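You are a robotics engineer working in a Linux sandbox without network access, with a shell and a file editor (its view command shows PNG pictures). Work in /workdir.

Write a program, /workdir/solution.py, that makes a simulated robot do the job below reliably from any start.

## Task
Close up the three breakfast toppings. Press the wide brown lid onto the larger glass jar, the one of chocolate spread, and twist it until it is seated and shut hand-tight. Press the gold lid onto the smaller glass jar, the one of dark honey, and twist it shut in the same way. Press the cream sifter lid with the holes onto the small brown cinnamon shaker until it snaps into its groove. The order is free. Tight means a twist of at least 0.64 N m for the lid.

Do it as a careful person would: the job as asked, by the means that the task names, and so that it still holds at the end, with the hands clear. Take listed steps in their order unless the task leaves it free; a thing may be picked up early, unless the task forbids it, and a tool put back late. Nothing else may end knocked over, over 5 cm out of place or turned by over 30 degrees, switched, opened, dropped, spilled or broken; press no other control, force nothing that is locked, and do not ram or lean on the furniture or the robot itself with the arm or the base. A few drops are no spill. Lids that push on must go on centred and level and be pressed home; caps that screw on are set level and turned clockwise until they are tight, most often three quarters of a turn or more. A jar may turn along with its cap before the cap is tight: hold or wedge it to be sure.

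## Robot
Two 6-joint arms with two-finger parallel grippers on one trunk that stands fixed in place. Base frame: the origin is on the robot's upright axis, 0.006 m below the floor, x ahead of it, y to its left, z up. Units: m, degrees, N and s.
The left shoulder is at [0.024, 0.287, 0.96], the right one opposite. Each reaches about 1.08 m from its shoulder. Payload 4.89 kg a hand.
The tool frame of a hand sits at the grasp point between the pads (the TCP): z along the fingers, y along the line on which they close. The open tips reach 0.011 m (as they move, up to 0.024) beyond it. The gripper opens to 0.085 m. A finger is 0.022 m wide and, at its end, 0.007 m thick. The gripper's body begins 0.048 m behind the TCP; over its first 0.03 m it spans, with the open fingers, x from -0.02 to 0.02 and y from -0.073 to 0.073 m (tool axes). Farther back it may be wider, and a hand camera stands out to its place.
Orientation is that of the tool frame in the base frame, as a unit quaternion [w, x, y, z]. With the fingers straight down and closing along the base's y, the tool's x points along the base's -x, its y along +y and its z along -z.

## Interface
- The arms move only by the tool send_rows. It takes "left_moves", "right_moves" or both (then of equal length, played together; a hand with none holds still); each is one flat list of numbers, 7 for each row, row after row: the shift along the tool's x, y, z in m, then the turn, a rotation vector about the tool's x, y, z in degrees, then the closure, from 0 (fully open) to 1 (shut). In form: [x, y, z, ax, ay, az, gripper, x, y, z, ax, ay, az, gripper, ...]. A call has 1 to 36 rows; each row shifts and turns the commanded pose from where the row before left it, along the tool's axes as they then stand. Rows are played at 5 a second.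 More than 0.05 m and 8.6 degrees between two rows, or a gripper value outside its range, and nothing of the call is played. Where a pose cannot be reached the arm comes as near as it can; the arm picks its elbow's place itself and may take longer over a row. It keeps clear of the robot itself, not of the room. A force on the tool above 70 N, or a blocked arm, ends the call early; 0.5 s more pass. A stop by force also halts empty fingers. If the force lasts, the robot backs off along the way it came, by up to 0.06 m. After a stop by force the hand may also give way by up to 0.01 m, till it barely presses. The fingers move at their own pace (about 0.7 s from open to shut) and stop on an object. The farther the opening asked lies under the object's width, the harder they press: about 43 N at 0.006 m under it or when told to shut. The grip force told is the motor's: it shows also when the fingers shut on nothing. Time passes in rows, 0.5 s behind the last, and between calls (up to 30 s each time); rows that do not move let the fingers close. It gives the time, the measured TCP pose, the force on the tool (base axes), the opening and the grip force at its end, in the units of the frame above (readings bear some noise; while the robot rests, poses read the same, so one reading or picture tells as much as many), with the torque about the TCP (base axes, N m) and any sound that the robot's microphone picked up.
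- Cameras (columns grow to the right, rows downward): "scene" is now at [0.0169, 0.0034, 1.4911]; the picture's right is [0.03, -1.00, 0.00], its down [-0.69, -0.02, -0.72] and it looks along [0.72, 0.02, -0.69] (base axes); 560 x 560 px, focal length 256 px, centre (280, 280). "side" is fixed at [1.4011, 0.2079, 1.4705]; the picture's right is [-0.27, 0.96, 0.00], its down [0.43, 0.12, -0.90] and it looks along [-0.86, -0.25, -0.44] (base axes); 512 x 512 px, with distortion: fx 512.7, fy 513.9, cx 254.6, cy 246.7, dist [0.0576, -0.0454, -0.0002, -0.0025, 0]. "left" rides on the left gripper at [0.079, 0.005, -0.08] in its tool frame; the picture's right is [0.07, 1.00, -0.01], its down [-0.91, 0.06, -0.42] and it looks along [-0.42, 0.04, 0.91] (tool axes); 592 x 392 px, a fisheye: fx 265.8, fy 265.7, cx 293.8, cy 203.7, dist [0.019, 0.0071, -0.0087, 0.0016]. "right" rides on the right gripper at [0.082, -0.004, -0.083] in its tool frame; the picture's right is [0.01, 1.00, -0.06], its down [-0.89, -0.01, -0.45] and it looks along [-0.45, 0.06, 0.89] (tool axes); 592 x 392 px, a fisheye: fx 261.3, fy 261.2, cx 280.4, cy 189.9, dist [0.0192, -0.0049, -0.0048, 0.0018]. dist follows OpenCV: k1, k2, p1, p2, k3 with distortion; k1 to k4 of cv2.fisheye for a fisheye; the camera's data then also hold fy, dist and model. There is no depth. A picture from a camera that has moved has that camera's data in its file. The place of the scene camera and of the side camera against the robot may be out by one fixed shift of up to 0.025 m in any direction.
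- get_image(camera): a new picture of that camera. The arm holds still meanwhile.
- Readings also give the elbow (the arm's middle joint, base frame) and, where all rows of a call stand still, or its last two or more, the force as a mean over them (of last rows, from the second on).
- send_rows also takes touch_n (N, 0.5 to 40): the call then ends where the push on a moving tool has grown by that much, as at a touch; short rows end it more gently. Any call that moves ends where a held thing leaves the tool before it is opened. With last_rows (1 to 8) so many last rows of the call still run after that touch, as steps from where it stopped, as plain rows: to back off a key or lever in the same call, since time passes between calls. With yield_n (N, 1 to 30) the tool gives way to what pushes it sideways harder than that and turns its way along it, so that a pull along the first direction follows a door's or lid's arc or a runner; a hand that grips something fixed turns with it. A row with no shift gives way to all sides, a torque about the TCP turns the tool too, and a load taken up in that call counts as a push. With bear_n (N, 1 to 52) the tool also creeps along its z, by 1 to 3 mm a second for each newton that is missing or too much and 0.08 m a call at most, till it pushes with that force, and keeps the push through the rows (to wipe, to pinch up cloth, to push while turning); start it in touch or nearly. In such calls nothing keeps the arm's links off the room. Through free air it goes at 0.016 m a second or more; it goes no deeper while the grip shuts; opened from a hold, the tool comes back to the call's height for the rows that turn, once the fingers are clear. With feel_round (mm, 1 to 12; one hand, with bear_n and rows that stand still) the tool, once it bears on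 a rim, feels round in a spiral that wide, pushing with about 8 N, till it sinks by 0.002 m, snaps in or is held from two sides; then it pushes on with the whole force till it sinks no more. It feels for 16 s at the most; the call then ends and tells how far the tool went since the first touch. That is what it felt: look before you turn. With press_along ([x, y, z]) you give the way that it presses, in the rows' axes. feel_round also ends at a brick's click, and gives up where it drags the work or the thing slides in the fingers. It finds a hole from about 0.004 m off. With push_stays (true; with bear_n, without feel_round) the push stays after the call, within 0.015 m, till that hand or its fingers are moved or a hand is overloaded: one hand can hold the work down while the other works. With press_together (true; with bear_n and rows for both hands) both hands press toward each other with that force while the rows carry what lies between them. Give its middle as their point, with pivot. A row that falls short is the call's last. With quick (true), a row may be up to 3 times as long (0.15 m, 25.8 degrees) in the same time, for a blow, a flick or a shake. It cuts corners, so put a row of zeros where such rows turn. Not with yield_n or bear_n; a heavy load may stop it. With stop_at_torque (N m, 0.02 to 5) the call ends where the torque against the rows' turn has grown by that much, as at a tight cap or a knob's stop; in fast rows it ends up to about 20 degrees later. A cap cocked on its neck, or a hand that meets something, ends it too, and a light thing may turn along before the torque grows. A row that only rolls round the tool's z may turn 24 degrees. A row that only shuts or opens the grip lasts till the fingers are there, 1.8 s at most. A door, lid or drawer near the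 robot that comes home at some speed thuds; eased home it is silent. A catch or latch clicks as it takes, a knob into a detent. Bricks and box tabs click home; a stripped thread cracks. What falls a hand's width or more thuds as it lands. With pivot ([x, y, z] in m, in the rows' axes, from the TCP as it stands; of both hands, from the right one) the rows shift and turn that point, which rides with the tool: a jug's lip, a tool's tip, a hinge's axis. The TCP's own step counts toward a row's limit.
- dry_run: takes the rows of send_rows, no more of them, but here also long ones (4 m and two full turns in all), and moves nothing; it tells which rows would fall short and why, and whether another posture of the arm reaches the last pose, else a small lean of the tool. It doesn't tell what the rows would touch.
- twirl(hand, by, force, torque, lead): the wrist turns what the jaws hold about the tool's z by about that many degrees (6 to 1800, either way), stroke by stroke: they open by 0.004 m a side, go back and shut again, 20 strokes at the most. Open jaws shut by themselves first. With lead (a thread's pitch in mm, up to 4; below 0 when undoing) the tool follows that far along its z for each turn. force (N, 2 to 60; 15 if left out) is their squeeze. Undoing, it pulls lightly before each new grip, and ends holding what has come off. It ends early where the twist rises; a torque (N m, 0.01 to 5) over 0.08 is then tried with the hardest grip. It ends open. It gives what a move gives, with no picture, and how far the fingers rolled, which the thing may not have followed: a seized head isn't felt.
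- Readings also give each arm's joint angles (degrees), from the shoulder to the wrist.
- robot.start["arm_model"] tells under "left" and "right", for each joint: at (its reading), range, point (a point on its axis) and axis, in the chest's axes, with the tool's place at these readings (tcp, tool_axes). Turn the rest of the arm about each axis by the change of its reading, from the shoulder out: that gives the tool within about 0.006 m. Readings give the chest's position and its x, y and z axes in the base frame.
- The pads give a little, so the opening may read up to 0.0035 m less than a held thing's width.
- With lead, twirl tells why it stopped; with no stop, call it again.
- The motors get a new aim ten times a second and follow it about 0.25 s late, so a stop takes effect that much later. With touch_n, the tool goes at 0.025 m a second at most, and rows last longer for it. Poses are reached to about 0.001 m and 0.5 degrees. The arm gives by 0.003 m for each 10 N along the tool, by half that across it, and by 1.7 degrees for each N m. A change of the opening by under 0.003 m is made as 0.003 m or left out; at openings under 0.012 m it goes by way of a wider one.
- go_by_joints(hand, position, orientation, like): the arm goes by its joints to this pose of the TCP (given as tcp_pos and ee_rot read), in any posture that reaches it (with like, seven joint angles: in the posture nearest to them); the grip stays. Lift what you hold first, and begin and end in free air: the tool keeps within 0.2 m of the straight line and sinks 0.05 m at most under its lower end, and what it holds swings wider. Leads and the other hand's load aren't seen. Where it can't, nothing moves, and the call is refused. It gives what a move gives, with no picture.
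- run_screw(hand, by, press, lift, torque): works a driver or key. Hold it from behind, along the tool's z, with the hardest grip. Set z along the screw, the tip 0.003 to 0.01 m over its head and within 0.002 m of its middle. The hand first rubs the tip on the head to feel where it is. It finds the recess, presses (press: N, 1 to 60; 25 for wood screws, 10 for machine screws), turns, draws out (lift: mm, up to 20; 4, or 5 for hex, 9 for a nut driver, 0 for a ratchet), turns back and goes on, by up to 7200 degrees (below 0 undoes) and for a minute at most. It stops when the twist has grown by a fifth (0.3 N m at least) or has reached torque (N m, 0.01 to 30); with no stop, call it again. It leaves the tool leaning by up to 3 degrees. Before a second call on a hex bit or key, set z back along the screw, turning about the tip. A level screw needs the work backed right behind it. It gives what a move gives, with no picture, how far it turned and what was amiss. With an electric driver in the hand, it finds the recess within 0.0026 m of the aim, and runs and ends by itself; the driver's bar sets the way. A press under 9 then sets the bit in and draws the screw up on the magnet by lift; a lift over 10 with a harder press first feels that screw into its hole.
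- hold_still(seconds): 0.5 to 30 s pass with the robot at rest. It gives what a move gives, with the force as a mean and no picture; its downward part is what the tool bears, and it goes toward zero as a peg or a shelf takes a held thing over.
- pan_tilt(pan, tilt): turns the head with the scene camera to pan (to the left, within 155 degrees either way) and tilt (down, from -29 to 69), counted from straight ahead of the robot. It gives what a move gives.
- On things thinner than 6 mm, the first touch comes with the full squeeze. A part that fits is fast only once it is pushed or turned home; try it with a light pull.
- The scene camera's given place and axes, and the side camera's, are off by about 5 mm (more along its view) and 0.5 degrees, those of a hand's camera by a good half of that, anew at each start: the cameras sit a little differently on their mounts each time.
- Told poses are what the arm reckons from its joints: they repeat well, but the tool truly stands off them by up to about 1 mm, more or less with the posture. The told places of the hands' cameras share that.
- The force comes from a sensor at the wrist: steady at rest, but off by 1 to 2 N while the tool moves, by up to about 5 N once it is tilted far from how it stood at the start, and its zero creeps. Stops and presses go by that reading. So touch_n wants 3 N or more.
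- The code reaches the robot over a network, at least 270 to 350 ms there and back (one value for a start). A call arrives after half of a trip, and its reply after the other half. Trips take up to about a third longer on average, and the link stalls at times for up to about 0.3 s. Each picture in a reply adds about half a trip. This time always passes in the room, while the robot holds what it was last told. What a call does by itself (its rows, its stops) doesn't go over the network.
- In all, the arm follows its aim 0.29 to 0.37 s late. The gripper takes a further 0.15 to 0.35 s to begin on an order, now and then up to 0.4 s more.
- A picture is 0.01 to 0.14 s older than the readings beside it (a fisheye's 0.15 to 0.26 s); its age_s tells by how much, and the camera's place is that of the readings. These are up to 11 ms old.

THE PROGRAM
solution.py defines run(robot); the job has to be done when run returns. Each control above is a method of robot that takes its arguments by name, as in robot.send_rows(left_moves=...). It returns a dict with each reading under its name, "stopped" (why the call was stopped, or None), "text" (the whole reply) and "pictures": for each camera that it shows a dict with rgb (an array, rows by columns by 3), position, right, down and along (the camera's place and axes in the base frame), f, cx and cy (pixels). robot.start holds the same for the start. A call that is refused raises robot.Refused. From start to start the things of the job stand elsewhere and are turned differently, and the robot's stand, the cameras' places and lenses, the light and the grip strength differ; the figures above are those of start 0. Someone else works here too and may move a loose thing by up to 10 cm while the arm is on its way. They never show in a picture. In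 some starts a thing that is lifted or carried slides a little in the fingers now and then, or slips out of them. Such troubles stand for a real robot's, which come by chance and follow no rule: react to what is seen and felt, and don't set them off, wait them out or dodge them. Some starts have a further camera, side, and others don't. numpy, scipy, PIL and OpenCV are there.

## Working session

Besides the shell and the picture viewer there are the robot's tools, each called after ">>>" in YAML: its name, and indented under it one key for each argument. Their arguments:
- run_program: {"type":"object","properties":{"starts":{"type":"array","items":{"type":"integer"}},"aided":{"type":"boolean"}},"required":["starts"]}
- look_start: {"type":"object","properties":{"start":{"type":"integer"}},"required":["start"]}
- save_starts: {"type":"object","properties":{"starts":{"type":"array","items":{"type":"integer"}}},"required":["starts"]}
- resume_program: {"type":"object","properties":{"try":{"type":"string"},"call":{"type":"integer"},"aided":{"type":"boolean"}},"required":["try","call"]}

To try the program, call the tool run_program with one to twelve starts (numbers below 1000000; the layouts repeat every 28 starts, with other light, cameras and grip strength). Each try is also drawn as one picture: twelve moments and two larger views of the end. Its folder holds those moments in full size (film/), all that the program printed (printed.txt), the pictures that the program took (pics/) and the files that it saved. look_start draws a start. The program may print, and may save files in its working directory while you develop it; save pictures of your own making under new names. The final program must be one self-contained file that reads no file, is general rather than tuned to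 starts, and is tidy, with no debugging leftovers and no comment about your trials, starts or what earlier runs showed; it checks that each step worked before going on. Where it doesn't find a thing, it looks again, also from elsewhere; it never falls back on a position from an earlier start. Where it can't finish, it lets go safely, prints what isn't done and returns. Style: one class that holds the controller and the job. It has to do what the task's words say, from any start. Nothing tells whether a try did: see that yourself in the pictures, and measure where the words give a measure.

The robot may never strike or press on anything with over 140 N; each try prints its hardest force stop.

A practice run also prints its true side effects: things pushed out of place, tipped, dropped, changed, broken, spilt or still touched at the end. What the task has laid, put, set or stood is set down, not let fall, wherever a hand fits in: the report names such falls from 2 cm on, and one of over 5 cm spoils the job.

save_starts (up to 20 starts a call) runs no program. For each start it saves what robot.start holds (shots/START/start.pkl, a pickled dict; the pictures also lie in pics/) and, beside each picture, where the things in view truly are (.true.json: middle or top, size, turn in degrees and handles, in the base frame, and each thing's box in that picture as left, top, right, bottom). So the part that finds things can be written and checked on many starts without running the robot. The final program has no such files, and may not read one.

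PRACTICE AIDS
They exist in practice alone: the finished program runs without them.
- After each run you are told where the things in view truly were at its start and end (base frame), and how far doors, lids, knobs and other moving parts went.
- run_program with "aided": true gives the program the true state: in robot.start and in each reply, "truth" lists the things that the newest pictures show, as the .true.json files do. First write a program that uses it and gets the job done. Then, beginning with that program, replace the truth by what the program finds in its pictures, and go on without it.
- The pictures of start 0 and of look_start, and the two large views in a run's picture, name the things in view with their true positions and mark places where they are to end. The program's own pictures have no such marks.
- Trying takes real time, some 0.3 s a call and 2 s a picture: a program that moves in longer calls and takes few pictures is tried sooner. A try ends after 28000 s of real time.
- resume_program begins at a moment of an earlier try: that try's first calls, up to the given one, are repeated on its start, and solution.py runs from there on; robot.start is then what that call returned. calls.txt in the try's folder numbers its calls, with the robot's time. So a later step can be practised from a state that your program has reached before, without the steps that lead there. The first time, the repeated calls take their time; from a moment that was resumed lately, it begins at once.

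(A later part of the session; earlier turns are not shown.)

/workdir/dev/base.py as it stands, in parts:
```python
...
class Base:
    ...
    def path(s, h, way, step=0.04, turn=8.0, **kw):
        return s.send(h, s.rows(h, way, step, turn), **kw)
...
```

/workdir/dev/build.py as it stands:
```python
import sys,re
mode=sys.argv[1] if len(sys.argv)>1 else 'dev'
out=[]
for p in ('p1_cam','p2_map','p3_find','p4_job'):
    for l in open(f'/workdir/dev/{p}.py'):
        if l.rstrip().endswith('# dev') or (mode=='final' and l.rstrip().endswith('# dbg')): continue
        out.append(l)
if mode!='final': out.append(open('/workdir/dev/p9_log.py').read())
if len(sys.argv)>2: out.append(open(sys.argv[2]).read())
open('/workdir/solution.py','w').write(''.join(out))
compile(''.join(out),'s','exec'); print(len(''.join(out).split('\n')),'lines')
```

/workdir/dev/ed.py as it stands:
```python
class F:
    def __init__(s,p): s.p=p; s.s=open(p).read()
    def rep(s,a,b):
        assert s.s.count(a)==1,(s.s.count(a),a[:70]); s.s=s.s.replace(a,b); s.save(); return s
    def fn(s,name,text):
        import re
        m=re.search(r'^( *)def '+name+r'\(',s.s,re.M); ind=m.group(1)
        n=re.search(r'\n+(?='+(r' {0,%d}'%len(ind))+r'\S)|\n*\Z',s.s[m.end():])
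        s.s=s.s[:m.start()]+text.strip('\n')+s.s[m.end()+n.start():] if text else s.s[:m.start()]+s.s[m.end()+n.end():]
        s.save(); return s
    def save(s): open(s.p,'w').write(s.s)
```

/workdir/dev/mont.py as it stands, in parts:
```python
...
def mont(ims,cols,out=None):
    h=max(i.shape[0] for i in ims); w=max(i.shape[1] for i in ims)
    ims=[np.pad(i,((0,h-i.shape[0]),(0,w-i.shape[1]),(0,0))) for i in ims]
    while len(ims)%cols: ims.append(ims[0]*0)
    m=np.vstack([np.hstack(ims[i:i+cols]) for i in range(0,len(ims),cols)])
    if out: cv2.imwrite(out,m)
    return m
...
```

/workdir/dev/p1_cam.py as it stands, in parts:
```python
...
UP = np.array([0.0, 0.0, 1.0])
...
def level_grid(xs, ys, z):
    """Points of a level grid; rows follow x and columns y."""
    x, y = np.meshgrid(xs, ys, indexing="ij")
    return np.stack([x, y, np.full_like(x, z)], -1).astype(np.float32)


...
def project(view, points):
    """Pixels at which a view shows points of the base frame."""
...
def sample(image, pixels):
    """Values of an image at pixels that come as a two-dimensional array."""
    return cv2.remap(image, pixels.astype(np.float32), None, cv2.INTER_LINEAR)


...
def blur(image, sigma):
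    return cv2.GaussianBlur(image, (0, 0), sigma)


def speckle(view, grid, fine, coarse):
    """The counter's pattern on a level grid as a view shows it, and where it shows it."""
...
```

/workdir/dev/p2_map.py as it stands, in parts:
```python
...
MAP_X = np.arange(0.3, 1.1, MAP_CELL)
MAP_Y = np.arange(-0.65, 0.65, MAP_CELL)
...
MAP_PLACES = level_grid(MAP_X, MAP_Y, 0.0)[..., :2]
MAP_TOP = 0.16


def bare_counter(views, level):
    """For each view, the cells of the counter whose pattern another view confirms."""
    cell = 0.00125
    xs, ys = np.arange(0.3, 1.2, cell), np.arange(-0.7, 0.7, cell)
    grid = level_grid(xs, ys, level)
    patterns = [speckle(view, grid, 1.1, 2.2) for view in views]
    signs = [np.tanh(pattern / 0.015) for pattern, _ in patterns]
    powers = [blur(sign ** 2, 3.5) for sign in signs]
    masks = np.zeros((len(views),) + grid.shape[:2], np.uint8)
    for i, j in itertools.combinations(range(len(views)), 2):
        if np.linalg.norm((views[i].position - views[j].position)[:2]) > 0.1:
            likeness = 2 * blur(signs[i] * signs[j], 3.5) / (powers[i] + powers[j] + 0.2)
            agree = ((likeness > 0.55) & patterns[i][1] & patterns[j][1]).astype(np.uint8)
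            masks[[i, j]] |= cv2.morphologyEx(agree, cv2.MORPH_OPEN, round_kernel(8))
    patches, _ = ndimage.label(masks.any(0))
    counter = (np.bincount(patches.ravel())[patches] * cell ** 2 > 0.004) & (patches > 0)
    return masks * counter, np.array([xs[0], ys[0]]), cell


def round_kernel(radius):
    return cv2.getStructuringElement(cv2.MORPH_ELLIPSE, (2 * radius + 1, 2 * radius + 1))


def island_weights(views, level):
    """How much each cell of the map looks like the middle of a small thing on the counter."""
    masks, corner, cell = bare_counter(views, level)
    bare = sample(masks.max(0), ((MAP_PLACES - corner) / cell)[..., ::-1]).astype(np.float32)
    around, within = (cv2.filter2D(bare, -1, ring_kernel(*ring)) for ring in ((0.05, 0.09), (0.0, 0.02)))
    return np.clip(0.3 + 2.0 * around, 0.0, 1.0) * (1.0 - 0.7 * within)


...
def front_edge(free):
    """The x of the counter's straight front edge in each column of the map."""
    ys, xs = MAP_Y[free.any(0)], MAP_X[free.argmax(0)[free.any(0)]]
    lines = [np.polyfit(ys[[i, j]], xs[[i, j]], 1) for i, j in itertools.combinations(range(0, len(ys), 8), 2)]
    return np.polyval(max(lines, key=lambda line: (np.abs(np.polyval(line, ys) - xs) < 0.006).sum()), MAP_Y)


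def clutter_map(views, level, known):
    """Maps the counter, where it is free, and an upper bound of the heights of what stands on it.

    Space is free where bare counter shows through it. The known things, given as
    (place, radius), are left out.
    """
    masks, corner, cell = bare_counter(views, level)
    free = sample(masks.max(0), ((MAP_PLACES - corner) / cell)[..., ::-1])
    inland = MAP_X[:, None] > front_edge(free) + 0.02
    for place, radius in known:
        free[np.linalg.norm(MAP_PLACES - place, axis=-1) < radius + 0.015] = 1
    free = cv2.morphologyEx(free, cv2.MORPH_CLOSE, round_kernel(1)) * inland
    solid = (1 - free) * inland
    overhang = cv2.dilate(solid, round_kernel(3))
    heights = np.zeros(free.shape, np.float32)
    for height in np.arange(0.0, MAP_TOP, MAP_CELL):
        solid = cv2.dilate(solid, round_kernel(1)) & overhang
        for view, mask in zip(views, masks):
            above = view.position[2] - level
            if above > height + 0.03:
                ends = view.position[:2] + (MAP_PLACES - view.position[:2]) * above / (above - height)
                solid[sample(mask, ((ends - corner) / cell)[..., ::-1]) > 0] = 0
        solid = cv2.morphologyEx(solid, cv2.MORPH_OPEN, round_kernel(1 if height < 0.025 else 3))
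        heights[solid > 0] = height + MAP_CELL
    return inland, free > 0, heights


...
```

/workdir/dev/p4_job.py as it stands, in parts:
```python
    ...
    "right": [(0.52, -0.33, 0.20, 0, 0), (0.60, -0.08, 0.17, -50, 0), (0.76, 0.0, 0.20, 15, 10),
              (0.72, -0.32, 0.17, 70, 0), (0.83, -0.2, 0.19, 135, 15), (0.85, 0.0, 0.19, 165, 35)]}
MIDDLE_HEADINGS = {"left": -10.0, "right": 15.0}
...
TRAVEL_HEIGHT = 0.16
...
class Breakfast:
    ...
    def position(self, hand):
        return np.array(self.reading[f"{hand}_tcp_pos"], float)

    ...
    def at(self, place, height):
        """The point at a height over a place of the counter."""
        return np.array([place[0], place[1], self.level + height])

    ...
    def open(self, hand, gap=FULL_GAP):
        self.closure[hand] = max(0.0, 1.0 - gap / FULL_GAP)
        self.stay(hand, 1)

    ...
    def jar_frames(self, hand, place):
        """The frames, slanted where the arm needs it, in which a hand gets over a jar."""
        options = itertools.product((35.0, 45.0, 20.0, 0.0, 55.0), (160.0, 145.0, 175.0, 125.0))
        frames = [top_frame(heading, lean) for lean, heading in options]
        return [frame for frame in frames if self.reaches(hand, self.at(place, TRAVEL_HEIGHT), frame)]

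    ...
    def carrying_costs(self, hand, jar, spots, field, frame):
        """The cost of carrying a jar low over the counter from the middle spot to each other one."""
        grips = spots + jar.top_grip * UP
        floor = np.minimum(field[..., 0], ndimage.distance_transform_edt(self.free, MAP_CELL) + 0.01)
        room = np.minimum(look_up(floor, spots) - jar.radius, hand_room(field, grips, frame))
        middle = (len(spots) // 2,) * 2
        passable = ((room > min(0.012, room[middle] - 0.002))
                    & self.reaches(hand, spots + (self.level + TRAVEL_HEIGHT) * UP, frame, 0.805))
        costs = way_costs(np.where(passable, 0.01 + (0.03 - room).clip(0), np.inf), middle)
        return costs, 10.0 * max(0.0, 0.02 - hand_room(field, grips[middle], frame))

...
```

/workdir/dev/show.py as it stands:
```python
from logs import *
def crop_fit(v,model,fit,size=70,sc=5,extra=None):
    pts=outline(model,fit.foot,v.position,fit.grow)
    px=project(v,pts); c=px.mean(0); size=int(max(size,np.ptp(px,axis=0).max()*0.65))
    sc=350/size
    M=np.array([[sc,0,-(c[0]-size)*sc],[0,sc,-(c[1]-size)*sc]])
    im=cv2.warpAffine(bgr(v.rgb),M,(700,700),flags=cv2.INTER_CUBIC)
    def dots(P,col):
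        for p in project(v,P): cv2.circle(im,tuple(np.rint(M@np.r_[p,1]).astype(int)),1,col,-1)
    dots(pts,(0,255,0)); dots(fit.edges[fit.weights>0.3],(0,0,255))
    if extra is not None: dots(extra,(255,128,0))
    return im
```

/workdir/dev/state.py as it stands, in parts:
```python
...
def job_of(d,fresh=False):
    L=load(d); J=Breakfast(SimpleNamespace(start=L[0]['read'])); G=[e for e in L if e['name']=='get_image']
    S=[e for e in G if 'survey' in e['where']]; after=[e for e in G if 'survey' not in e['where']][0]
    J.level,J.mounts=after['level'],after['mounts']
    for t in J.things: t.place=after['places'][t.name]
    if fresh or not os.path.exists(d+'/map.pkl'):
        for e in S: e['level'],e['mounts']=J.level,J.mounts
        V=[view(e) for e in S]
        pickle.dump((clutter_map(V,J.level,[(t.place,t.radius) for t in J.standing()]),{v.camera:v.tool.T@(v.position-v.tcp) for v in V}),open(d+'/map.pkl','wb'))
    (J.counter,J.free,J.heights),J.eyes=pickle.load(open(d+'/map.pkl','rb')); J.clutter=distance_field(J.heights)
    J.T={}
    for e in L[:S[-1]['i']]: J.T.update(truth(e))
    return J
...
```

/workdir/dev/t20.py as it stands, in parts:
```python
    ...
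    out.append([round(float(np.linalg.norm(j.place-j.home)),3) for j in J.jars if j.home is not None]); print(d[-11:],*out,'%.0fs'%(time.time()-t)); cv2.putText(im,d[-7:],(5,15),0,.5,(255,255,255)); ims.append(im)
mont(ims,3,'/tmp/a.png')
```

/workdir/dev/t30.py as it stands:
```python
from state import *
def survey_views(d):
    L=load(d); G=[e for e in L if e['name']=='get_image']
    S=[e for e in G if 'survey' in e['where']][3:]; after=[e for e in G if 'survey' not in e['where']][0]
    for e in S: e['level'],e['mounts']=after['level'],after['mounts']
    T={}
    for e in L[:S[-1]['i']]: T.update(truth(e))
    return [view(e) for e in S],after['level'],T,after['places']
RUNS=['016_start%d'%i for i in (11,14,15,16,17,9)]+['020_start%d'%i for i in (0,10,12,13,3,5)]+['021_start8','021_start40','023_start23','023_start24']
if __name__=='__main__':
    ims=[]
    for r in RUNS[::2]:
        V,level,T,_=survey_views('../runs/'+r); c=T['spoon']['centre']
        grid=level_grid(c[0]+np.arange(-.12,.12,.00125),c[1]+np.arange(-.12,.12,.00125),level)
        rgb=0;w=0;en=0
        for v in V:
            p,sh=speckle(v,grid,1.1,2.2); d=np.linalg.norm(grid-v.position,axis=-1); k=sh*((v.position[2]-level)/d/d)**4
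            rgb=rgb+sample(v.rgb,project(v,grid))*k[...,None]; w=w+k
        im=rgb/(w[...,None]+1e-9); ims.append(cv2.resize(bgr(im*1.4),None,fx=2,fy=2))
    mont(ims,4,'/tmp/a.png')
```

View /tmp/a.png

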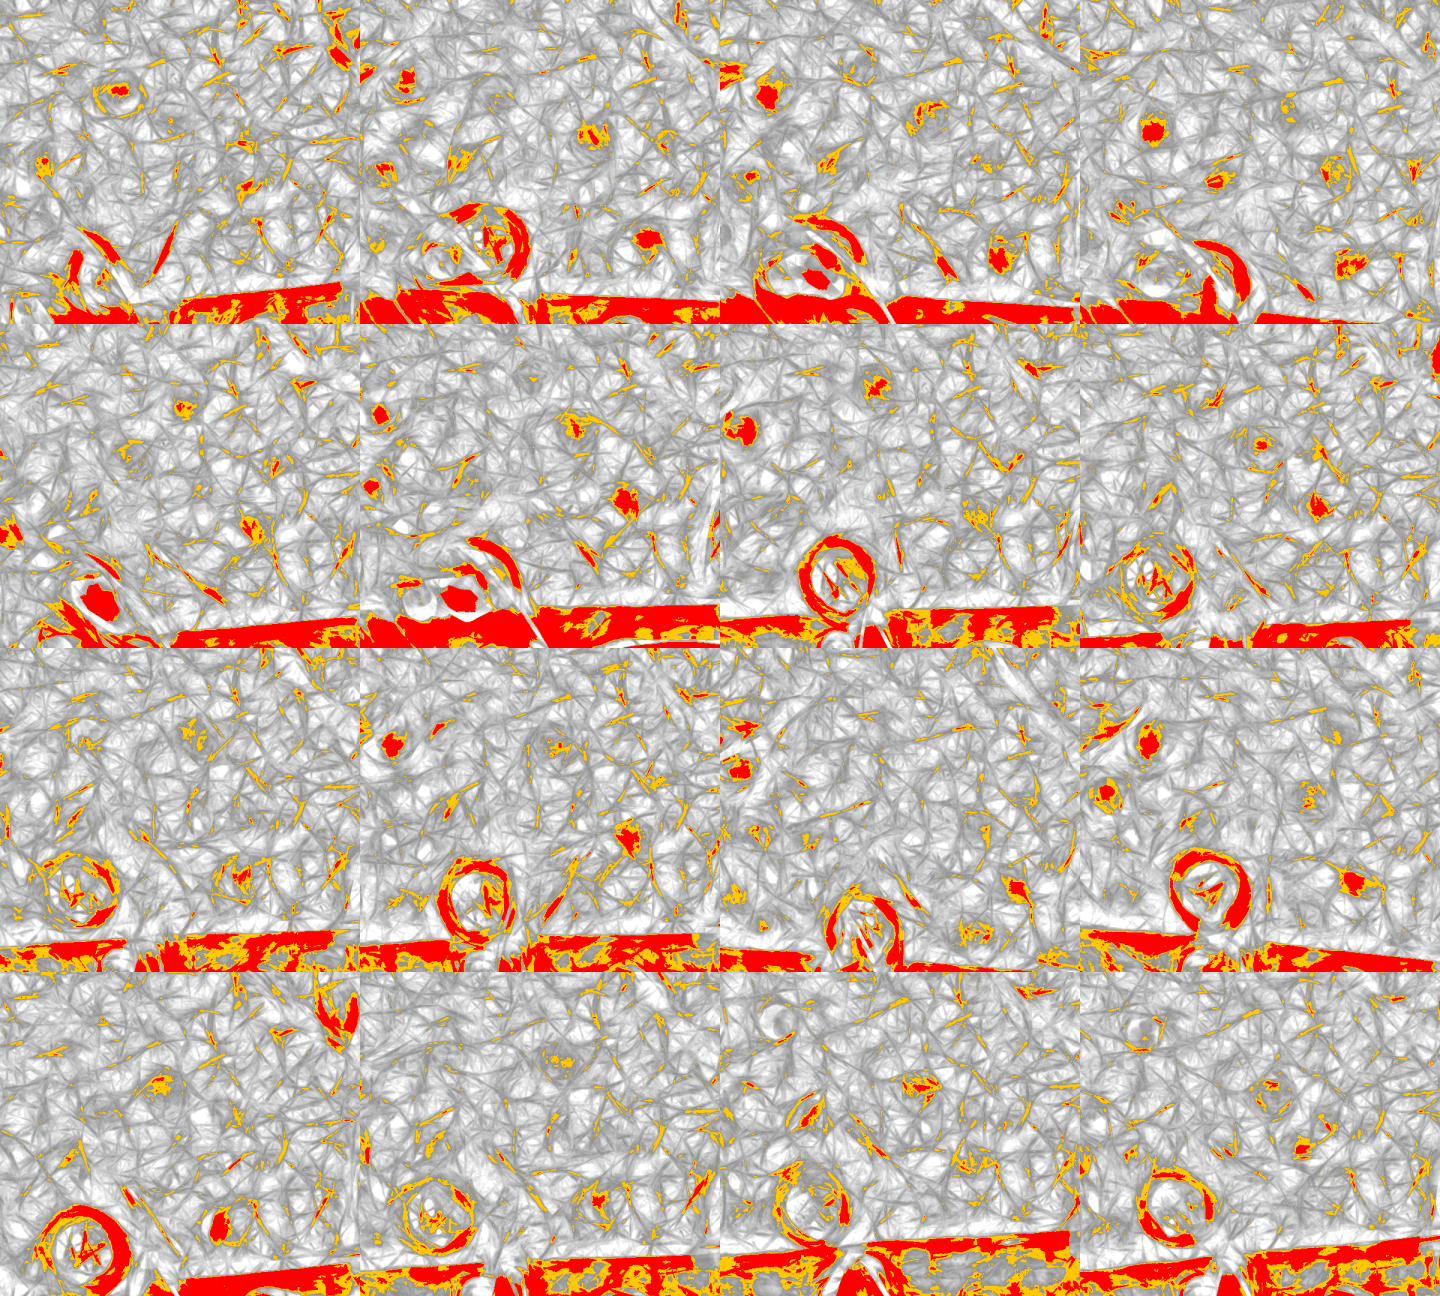

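```bash
cd /workdir/dev; cat > t32.py <<'E'
from t30 import *
import time
def cues(views, level):
    cell=0.00125
    grid=level_grid(np.arange(4*len(MAP_X))*cell+MAP_X[0],np.arange(4*len(MAP_Y))*cell+MAP_Y[0],level)
    patterns = [speckle(view, grid, 1.1, 2.2) for view in views]
    signs = [np.tanh(pattern / 0.015) for pattern, _ in patterns]
    powers = [blur(sign ** 2, 3.5) for sign in signs]
    best=np.zeros(grid.shape[:2],'f4')
    for i, j in itertools.combinations(range(len(views)), 2):
        if np.linalg.norm((views[i].position - views[j].position)[:2]) > 0.1:
            likeness = 2 * blur(signs[i] * signs[j], 3.5) / (powers[i] + powers[j] + 0.2)
            best=np.maximum(best,likeness*patterns[i][1]*patterns[j][1])
    total=weight=1e-9
    for view,(_,shown) in zip(views,patterns):
        nearness=shown/((grid-view.position.astype(np.float32))**2).sum(-1)**3
        t=sample(view.tint,project(view,grid))
        total,weight=total+(t[...,1]+t[...,2])*nearness,weight+nearness
    return best,total/weight
ims=[];C={}
for r in RUNS+['022_start20','022_start21']:
    V,level,T,_=survey_views('../runs/'+r); C[r]=cues(V,level)+(T.get('spoon'),)
pickle.dump(C,open('/tmp/cues.pkl','wb'))
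for r in list(C)[::2]+['022_start21']:
    b,g,sp=C[r]
    for s in ((blur(b,2)-.4)/.5,1+blur(g,3)/.3):
        im=cv2.cvtColor((np.clip(s,0,1)*255).astype('u1'),cv2.COLOR_GRAY2BGR)
        ims.append(cv2.resize(im[60:600,160:760][::-1,::-1],None,fx=.5,fy=.5,interpolation=cv2.INTER_AREA))
mont(ims,4,'/tmp/a.png')
E
python t32.py
```

```text
(no output)
```

View /tmp/a.png

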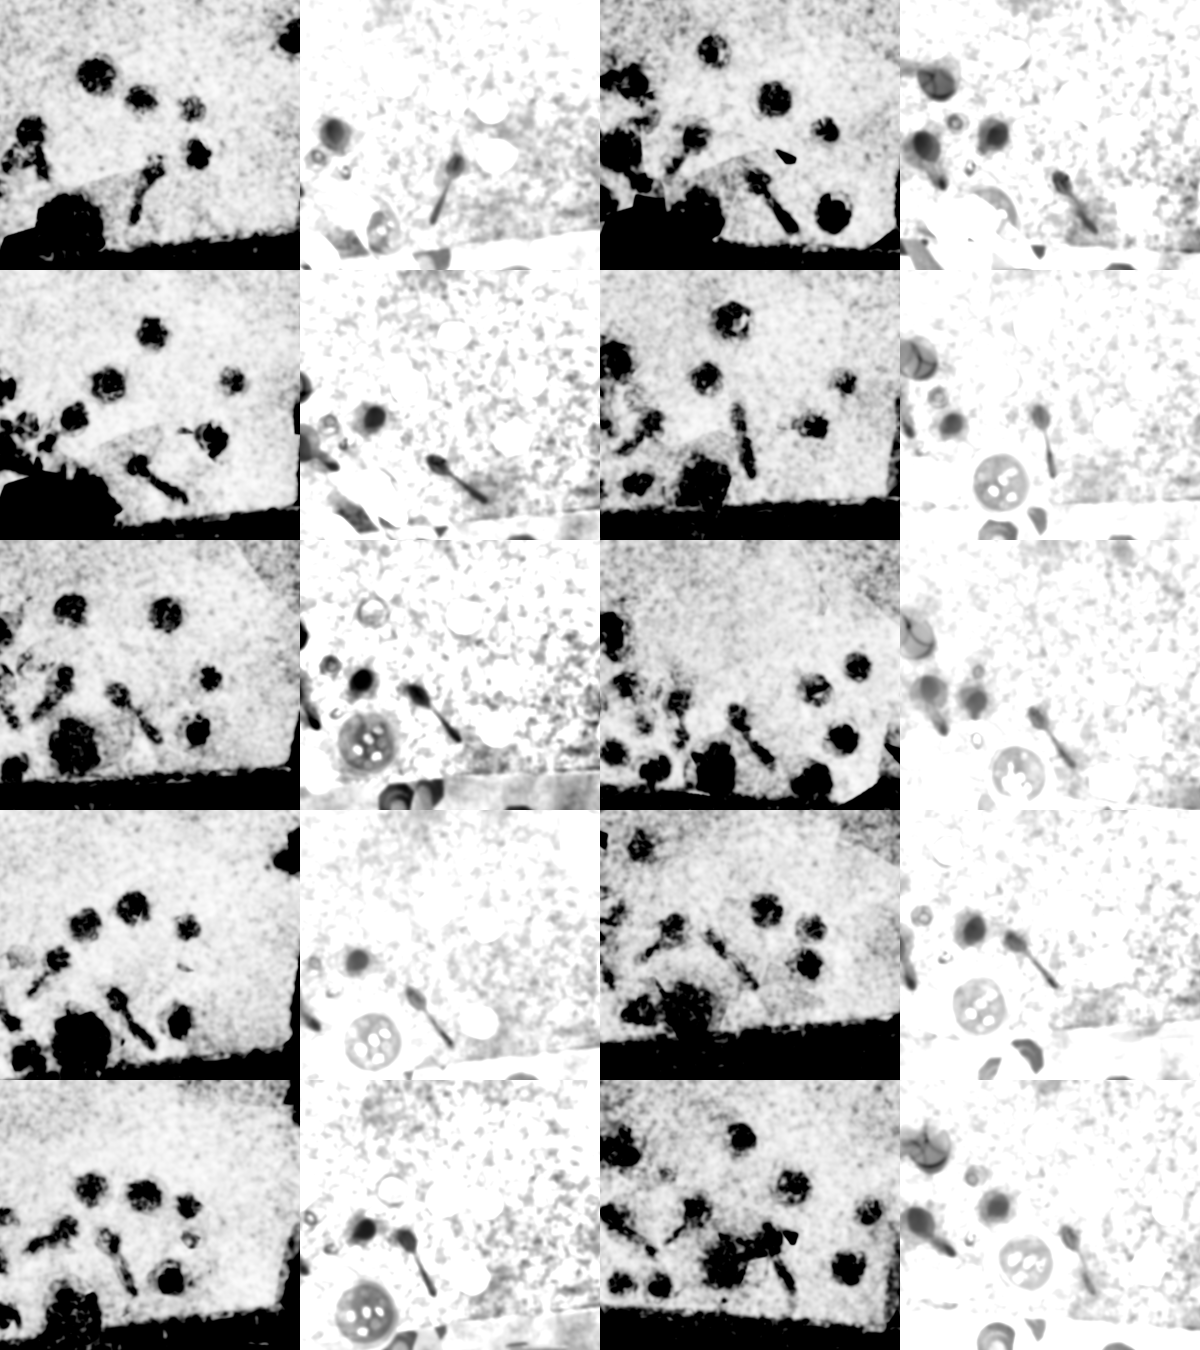

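```bash
cd /workdir/dev; cat > /tmp/e.py <<'E'
import sys; sys.path.insert(0,'/workdir/dev')
from ed import F
f=F('/workdir/dev/p2_map.py')
f.rep('''MAP_TOP = 0.16
''','''MAP_TOP = 0.16
FINE_CELL = 0.00125
FINE_X = np.arange(0.3, 1.2, FINE_CELL)
FINE_Y = np.arange(-0.7, 0.7, FINE_CELL)
''')
f.fn('bare_counter','''def sample_fine(table, places=MAP_PLACES):
    """Values of a fine map of the counter at places."""
    return sample(table, ((places - [FINE_X[0], FINE_Y[0]]) / FINE_CELL)[..., ::-1])


def large_patches(cells, least):
    """The cells that lie in patches of at least so many."""
    patches, _ = ndimage.label(cells)
    return (np.bincount(patches.ravel())[patches] >= least) & cells


def bare_counter(views, level):
    """Fine maps of where another view confirms each view's pattern, and of the best agreement."""
    grid = level_grid(FINE_X, FINE_Y, level)
    patterns, shown = zip(*[speckle(view, grid, 1.1, 2.2) for view in views])
    signs = [np.tanh(pattern / 0.015) for pattern in patterns]
    powers = [blur(sign ** 2, 3.5) for sign in signs]
    masks, best = np.zeros((len(views),) + grid.shape[:2], np.uint8), np.zeros(grid.shape[:2], np.float32)
    for i, j in itertools.combinations(range(len(views)), 2):
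        if np.linalg.norm((views[i].position - views[j].position)[:2]) > 0.1:
            agreement = 2 * blur(signs[i] * signs[j], 3.5) / (powers[i] + powers[j] + 0.2) * shown[i] * shown[j]
            masks[[i, j]] |= cv2.morphologyEx((agreement > 0.55).astype(np.uint8), cv2.MORPH_OPEN, round_kernel(8))
            best = np.maximum(best, agreement)
    return masks * large_patches(masks.any(0), 0.004 / FINE_CELL ** 2), best
''')
f.rep('''    masks, corner, cell = bare_counter(views, level)
    bare = sample(masks.max(0), ((MAP_PLACES - corner) / cell)[..., ::-1]).astype(np.float32)
''','''    masks, _ = bare_counter(views, level)
    bare = sample_fine(masks.max(0)).astype(np.float32)
''')
f.rep('''    Space is free where bare counter shows through it. The known things, given as
    (place, radius), are left out.
    """
    masks, corner, cell = bare_counter(views, level)
    free = sample(masks.max(0), ((MAP_PLACES - corner) / cell)[..., ::-1])
    inland = MAP_X[:, None] > front_edge(free) + 0.02
    for place, radius in known:
        free[np.linalg.norm(MAP_PLACES - place, axis=-1) < radius + 0.015] = 1
''','''    Space is free where bare counter shows through it; thin, flat things show as patches of poor
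    agreement. The known things, given as (place, radius), are left out.
    """
    masks, agreement = bare_counter(views, level)
    free, flat = sample_fine(masks.max(0)), sample_fine(blur(agreement, 3.0)) < 0.6
    inland = MAP_X[:, None] > front_edge(free) + 0.02
    for place, radius in known:
        near = np.linalg.norm(MAP_PLACES - place, axis=-1) < radius + 0.015
        free[near], flat[near] = 1, False
''')
f.rep('''solid[sample(mask, ((ends - corner) / cell)[..., ::-1]) > 0] = 0''','''solid[sample_fine(mask, ends) > 0] = 0''')
f.rep('''    return inland, free > 0, heights
''','''    return inland, free > 0, np.maximum(heights, 0.01 * large_patches(flat & inland, 8))
''')
E
python /tmp/e.py; python build.py dev; rm -f ../runs/*/map.pkl; sed -i 's/mont(ims,3,/mont(ims,4,/; s#/tmp/a.png.)#/tmp/a.png'"'"' if len(sys.argv)<4 else '"'"'/tmp/b.png'"'"')#' t20.py; tail -1 t20.py; (python t20.py '023_*' '022_start2[012567]' > /tmp/o1.txt 2>&1 &  python t20.py '020_*' '021_start[84]*' '016_start1[14567]' '016_start9' '017_start2' > /tmp/o2.txt 2>&1; wait); cat /tmp/o1.txt /tmp/o2.txt
```

```text
1414 lines
mont(ims,4,'/tmp/a.png' if len(sys.argv)<4 else '/tmp/b.png')
022_start20 h70 -0.0 h170 r0.55 h50 back r0.56 [0.0] 11s
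022_start21 h80 -0.0 h160 r0.69 h60 back r0.63 [0.0] 9s
022_start22 h40 r0.06 h170 r0.45 h10 back r0.44 back r0.04 [0.0, 0.0] 16s
022_start25 h120 r0.11 h160 r0.61 h-10 back r0.52 back r0.07 [0.0, 0.0] 15s
022_start26 h70 -0.0 h170 r0.51 h120 back r0.35 [0.0] 11s
022_start27 h70 r0.13 h130 r0.39 h-50 back r0.38 back r0.12 [0.0, 0.0] 15s
023_start23 h50 -0.0 h170 park r0.15 l0.59 h-70^ back l0.65 back r0.15 [0.0, 0.0] 21s
023_start24 h90 -0.0 h160 l0.83 h20 back r1.33 [0.036] 10s
016_start11 h70 r0.35 h-70 r0.4 h110 back r0.32 back r0.24 [0.0, 0.0] 16s
016_start14 h40 -0.0 h-70 r0.82 h-30 back r0.6 [0.0] 10s
016_start15 h40 -0.0 h160 r0.54 h50 back r0.53 [0.0] 10s
016_start16 h110 -0.0 h170 r0.13 h-70 back r0.05 [0.0] 11s
016_start17 h70^ r0.16 h170 r0.55 h-60 back r0.49 back r0.14 [0.0, 0.0] 16s
/016_start9 h60 -0.0 h170 r0.55 h-10 back r0.51 [0.0] 10s
/017_start2 h30 -0.0 h170 r0.49 h100 back r0.41 [0.0] 10s
/020_start0 h100 r0.17 h170 r0.21 h-90^ back r0.12 back r0.15 [0.0, 0.0] 15s
020_start10 h60 -0.0 h170 r0.36 h70^ back r0.36 [0.0] 11s
020_start12 h80 r0.06 h170 r0.35 h-70^ back r0.27 back r0.05 [0.0, 0.0] 14s
020_start13 h130 r0.05 h170 l0.79 h-70 back r0.63 back r0.04 [0.0, 0.01] 14s
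/020_start3 h60 -0.0 h10 -0.0 h-10 [] 7s
/020_start5 h80 -0.0 h170 r0.38 h-0 back r0.35 [0.0] 9s
021_start40 h90 r0.06 h170 r0.35 h170 back r0.27 back r0.05 [0.0, 0.0] 15s
/021_start8 h110 r0.27 h160 r0.42 h-70 back r0.17 back r0.19 [0.0, 0.0] 20s
```

View /tmp/a.png

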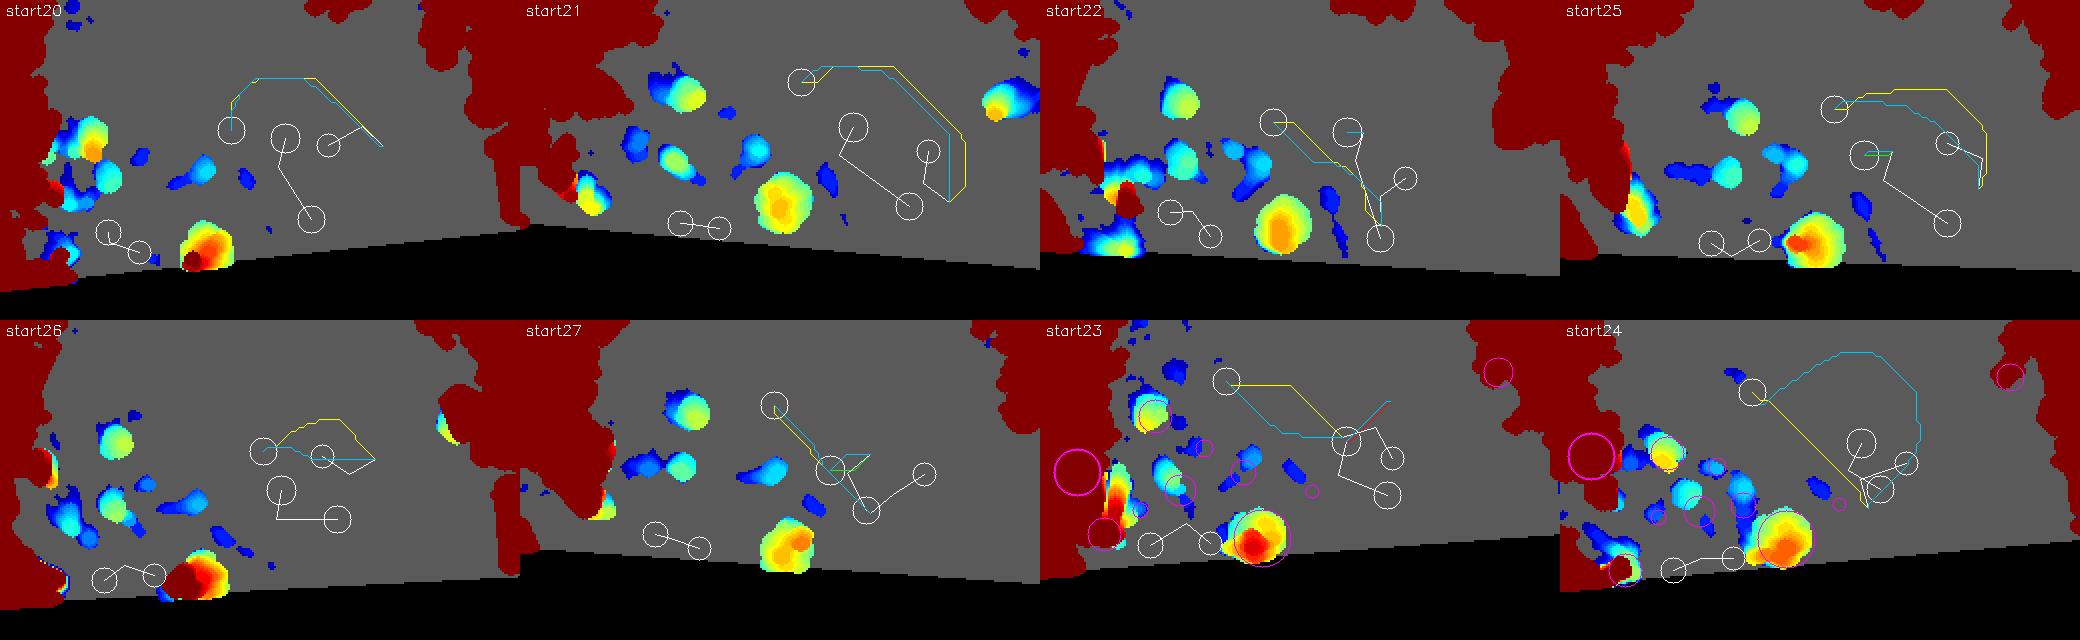

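```bash
cd /workdir/dev; sed -i "s/S=\[e for e in G if 'survey' in e\['where'\]\];/S=[e for e in G if 'survey' in e['where']][3:];/" state.py; rm -f ../runs/*/map.pkl; sed -i 's/mont(ims,4,/mont([i[:,60:470] for i in ims],4,/' t20.py; (python t20.py '023_*' '022_start2[012567]' > /tmp/o1.txt 2>&1 &  python t20.py '020_*' '021_start[84]*' '016_start1[14567]' '016_start9' '017_start2' > /tmp/o2.txt 2>&1; wait); cat /tmp/o1.txt /tmp/o2.txt
```

```text
022_start20 h70 -0.0 h170 r0.56 h50 back r0.56 [0.0] 12s
022_start21 h60 -0.0 h-70 park r0.14 r0.31 h-70 back r0.25 back r0.14 [0.0, 0.0] 28s
022_start22 h40 r0.11 h120 park r0.15 r0.32 h120 back r0.26 back r0.23 [0.0, 0.0] 29s
022_start25 h110 r0.12 h-60 park r0.15 r0.19 h-70 back r0.17 back r0.23 [0.0, 0.0] 32s
022_start26 h70 -0.0 h170 r0.51 h120 back r0.35 [0.0] 13s
022_start27 h70 r0.15 h130 r0.4 h-30^ back r0.37 back r0.13 [0.0, 0.0] 17s
023_start23 h70 -0.0 h170 park r0.16 l0.66 h-70^ back l0.66 back r0.16 [0.0, 0.0] 23s
023_start24 h120 -0.0 h160 l0.99 h40 back r1.32 [0.036] 11s
016_start11 h70 r0.62 h80 r0.13 h-40 back r0.05 back r0.56 [0.0, 0.0] 18s
016_start14 h-160^ -0.0 h-70 r0.82 h-30 back r0.6 [0.0] 12s
016_start15 h-160^ r0.22 h160 r0.83 h60 back r0.62 back r0.05 [0.0, 0.0] 16s
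016_start16 h70^ -0.0 h160 r0.17 h-70 back r0.05 [0.0] 13s
Traceback (most recent call last):
  File "/workdir/dev/t20.py", line 12, in <module>
    lidplan('left',J.shaker); sideways(J)
    ~~~~~~~^^^^^^^^^^^^^^^^^
  File "/workdir/dev/t20.py", line 7, in lidplan
    fr,ht=J.plan_lid(h,v); out.append('h%.0f%s'%(swing_and_heading(fr)[1],'^'*(ht==.16))); cv2.polylines(im,[np.array([pix(p) for p in (v.lid.place,J.camera_over(h,v.place,0,fr),v.place)])],False,(255,255,255),1); v.lid.place=None
          ~~~~~~~~~~^^^^^
  File "/workdir/dev/p4_job.py", line 420, in plan_lid
    raise RuntimeError(f"there is no room to take the {lid.name} to its place")
RuntimeError: there is no room to take the sifter lid to its place
```

View /tmp/a.png

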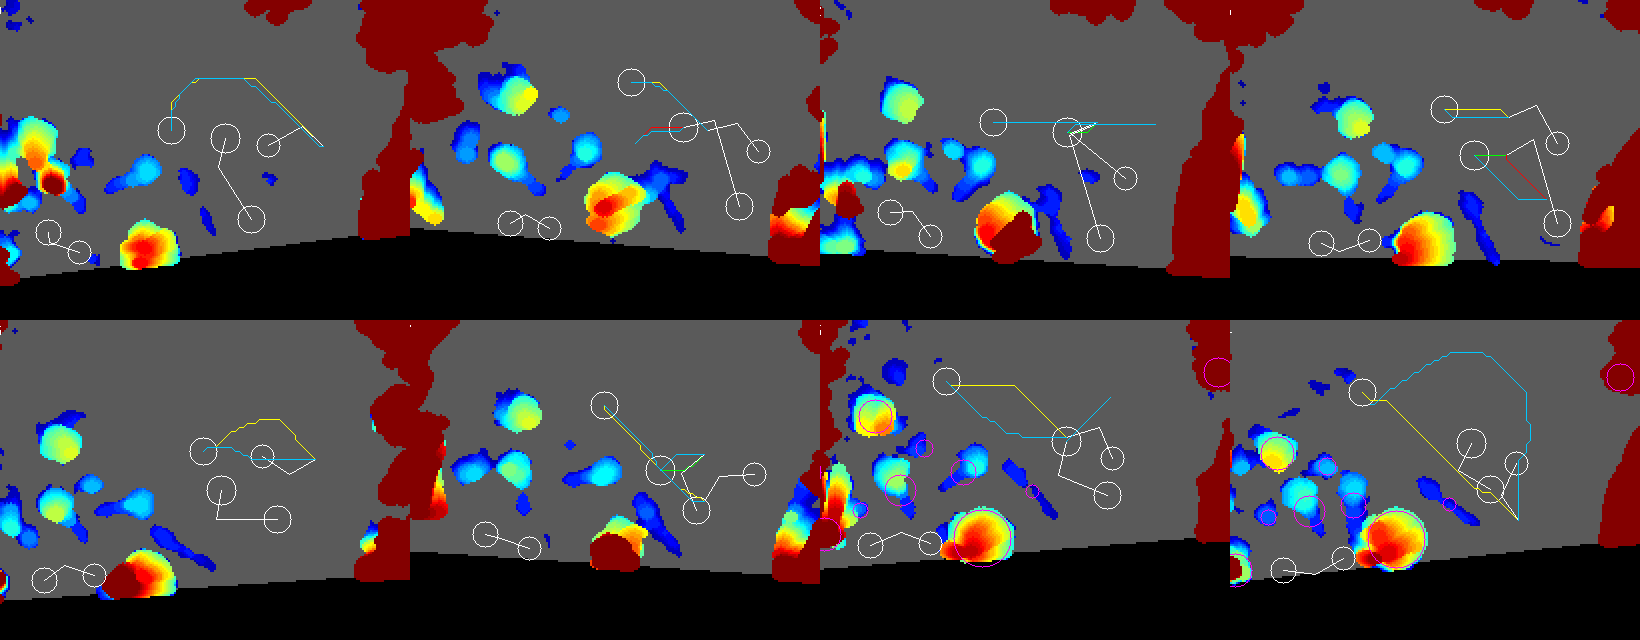

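```bash
cd /workdir/dev; cat > /tmp/e.py <<'E'
import sys; sys.path.insert(0,'/workdir/dev')
from ed import F
f=F('/workdir/dev/p4_job.py')
f.rep('''              (0.72, -0.32, 0.17, 70, 0), (0.83, -0.2, 0.19, 135, 15), (0.85, 0.0, 0.19, 165, 35)]}''',
'''              (0.78, -0.46, 0.20, 40, 0), (0.72, -0.32, 0.17, 70, 0), (0.58, -0.27, 0.20, 110, 0),
              (0.83, -0.2, 0.19, 135, 15), (0.85, 0.0, 0.19, 165, 35)]}''')
f.rep('''self.at(place, TRAVEL_HEIGHT), frame)]''','''self.at(place, TRAVEL_HEIGHT), frame, 0.807)]''')
f.rep('''* UP, frame, 0.805))''','''* UP, frame))''')
E
python /tmp/e.py; python build.py dev
```

```text
1415 lines
```

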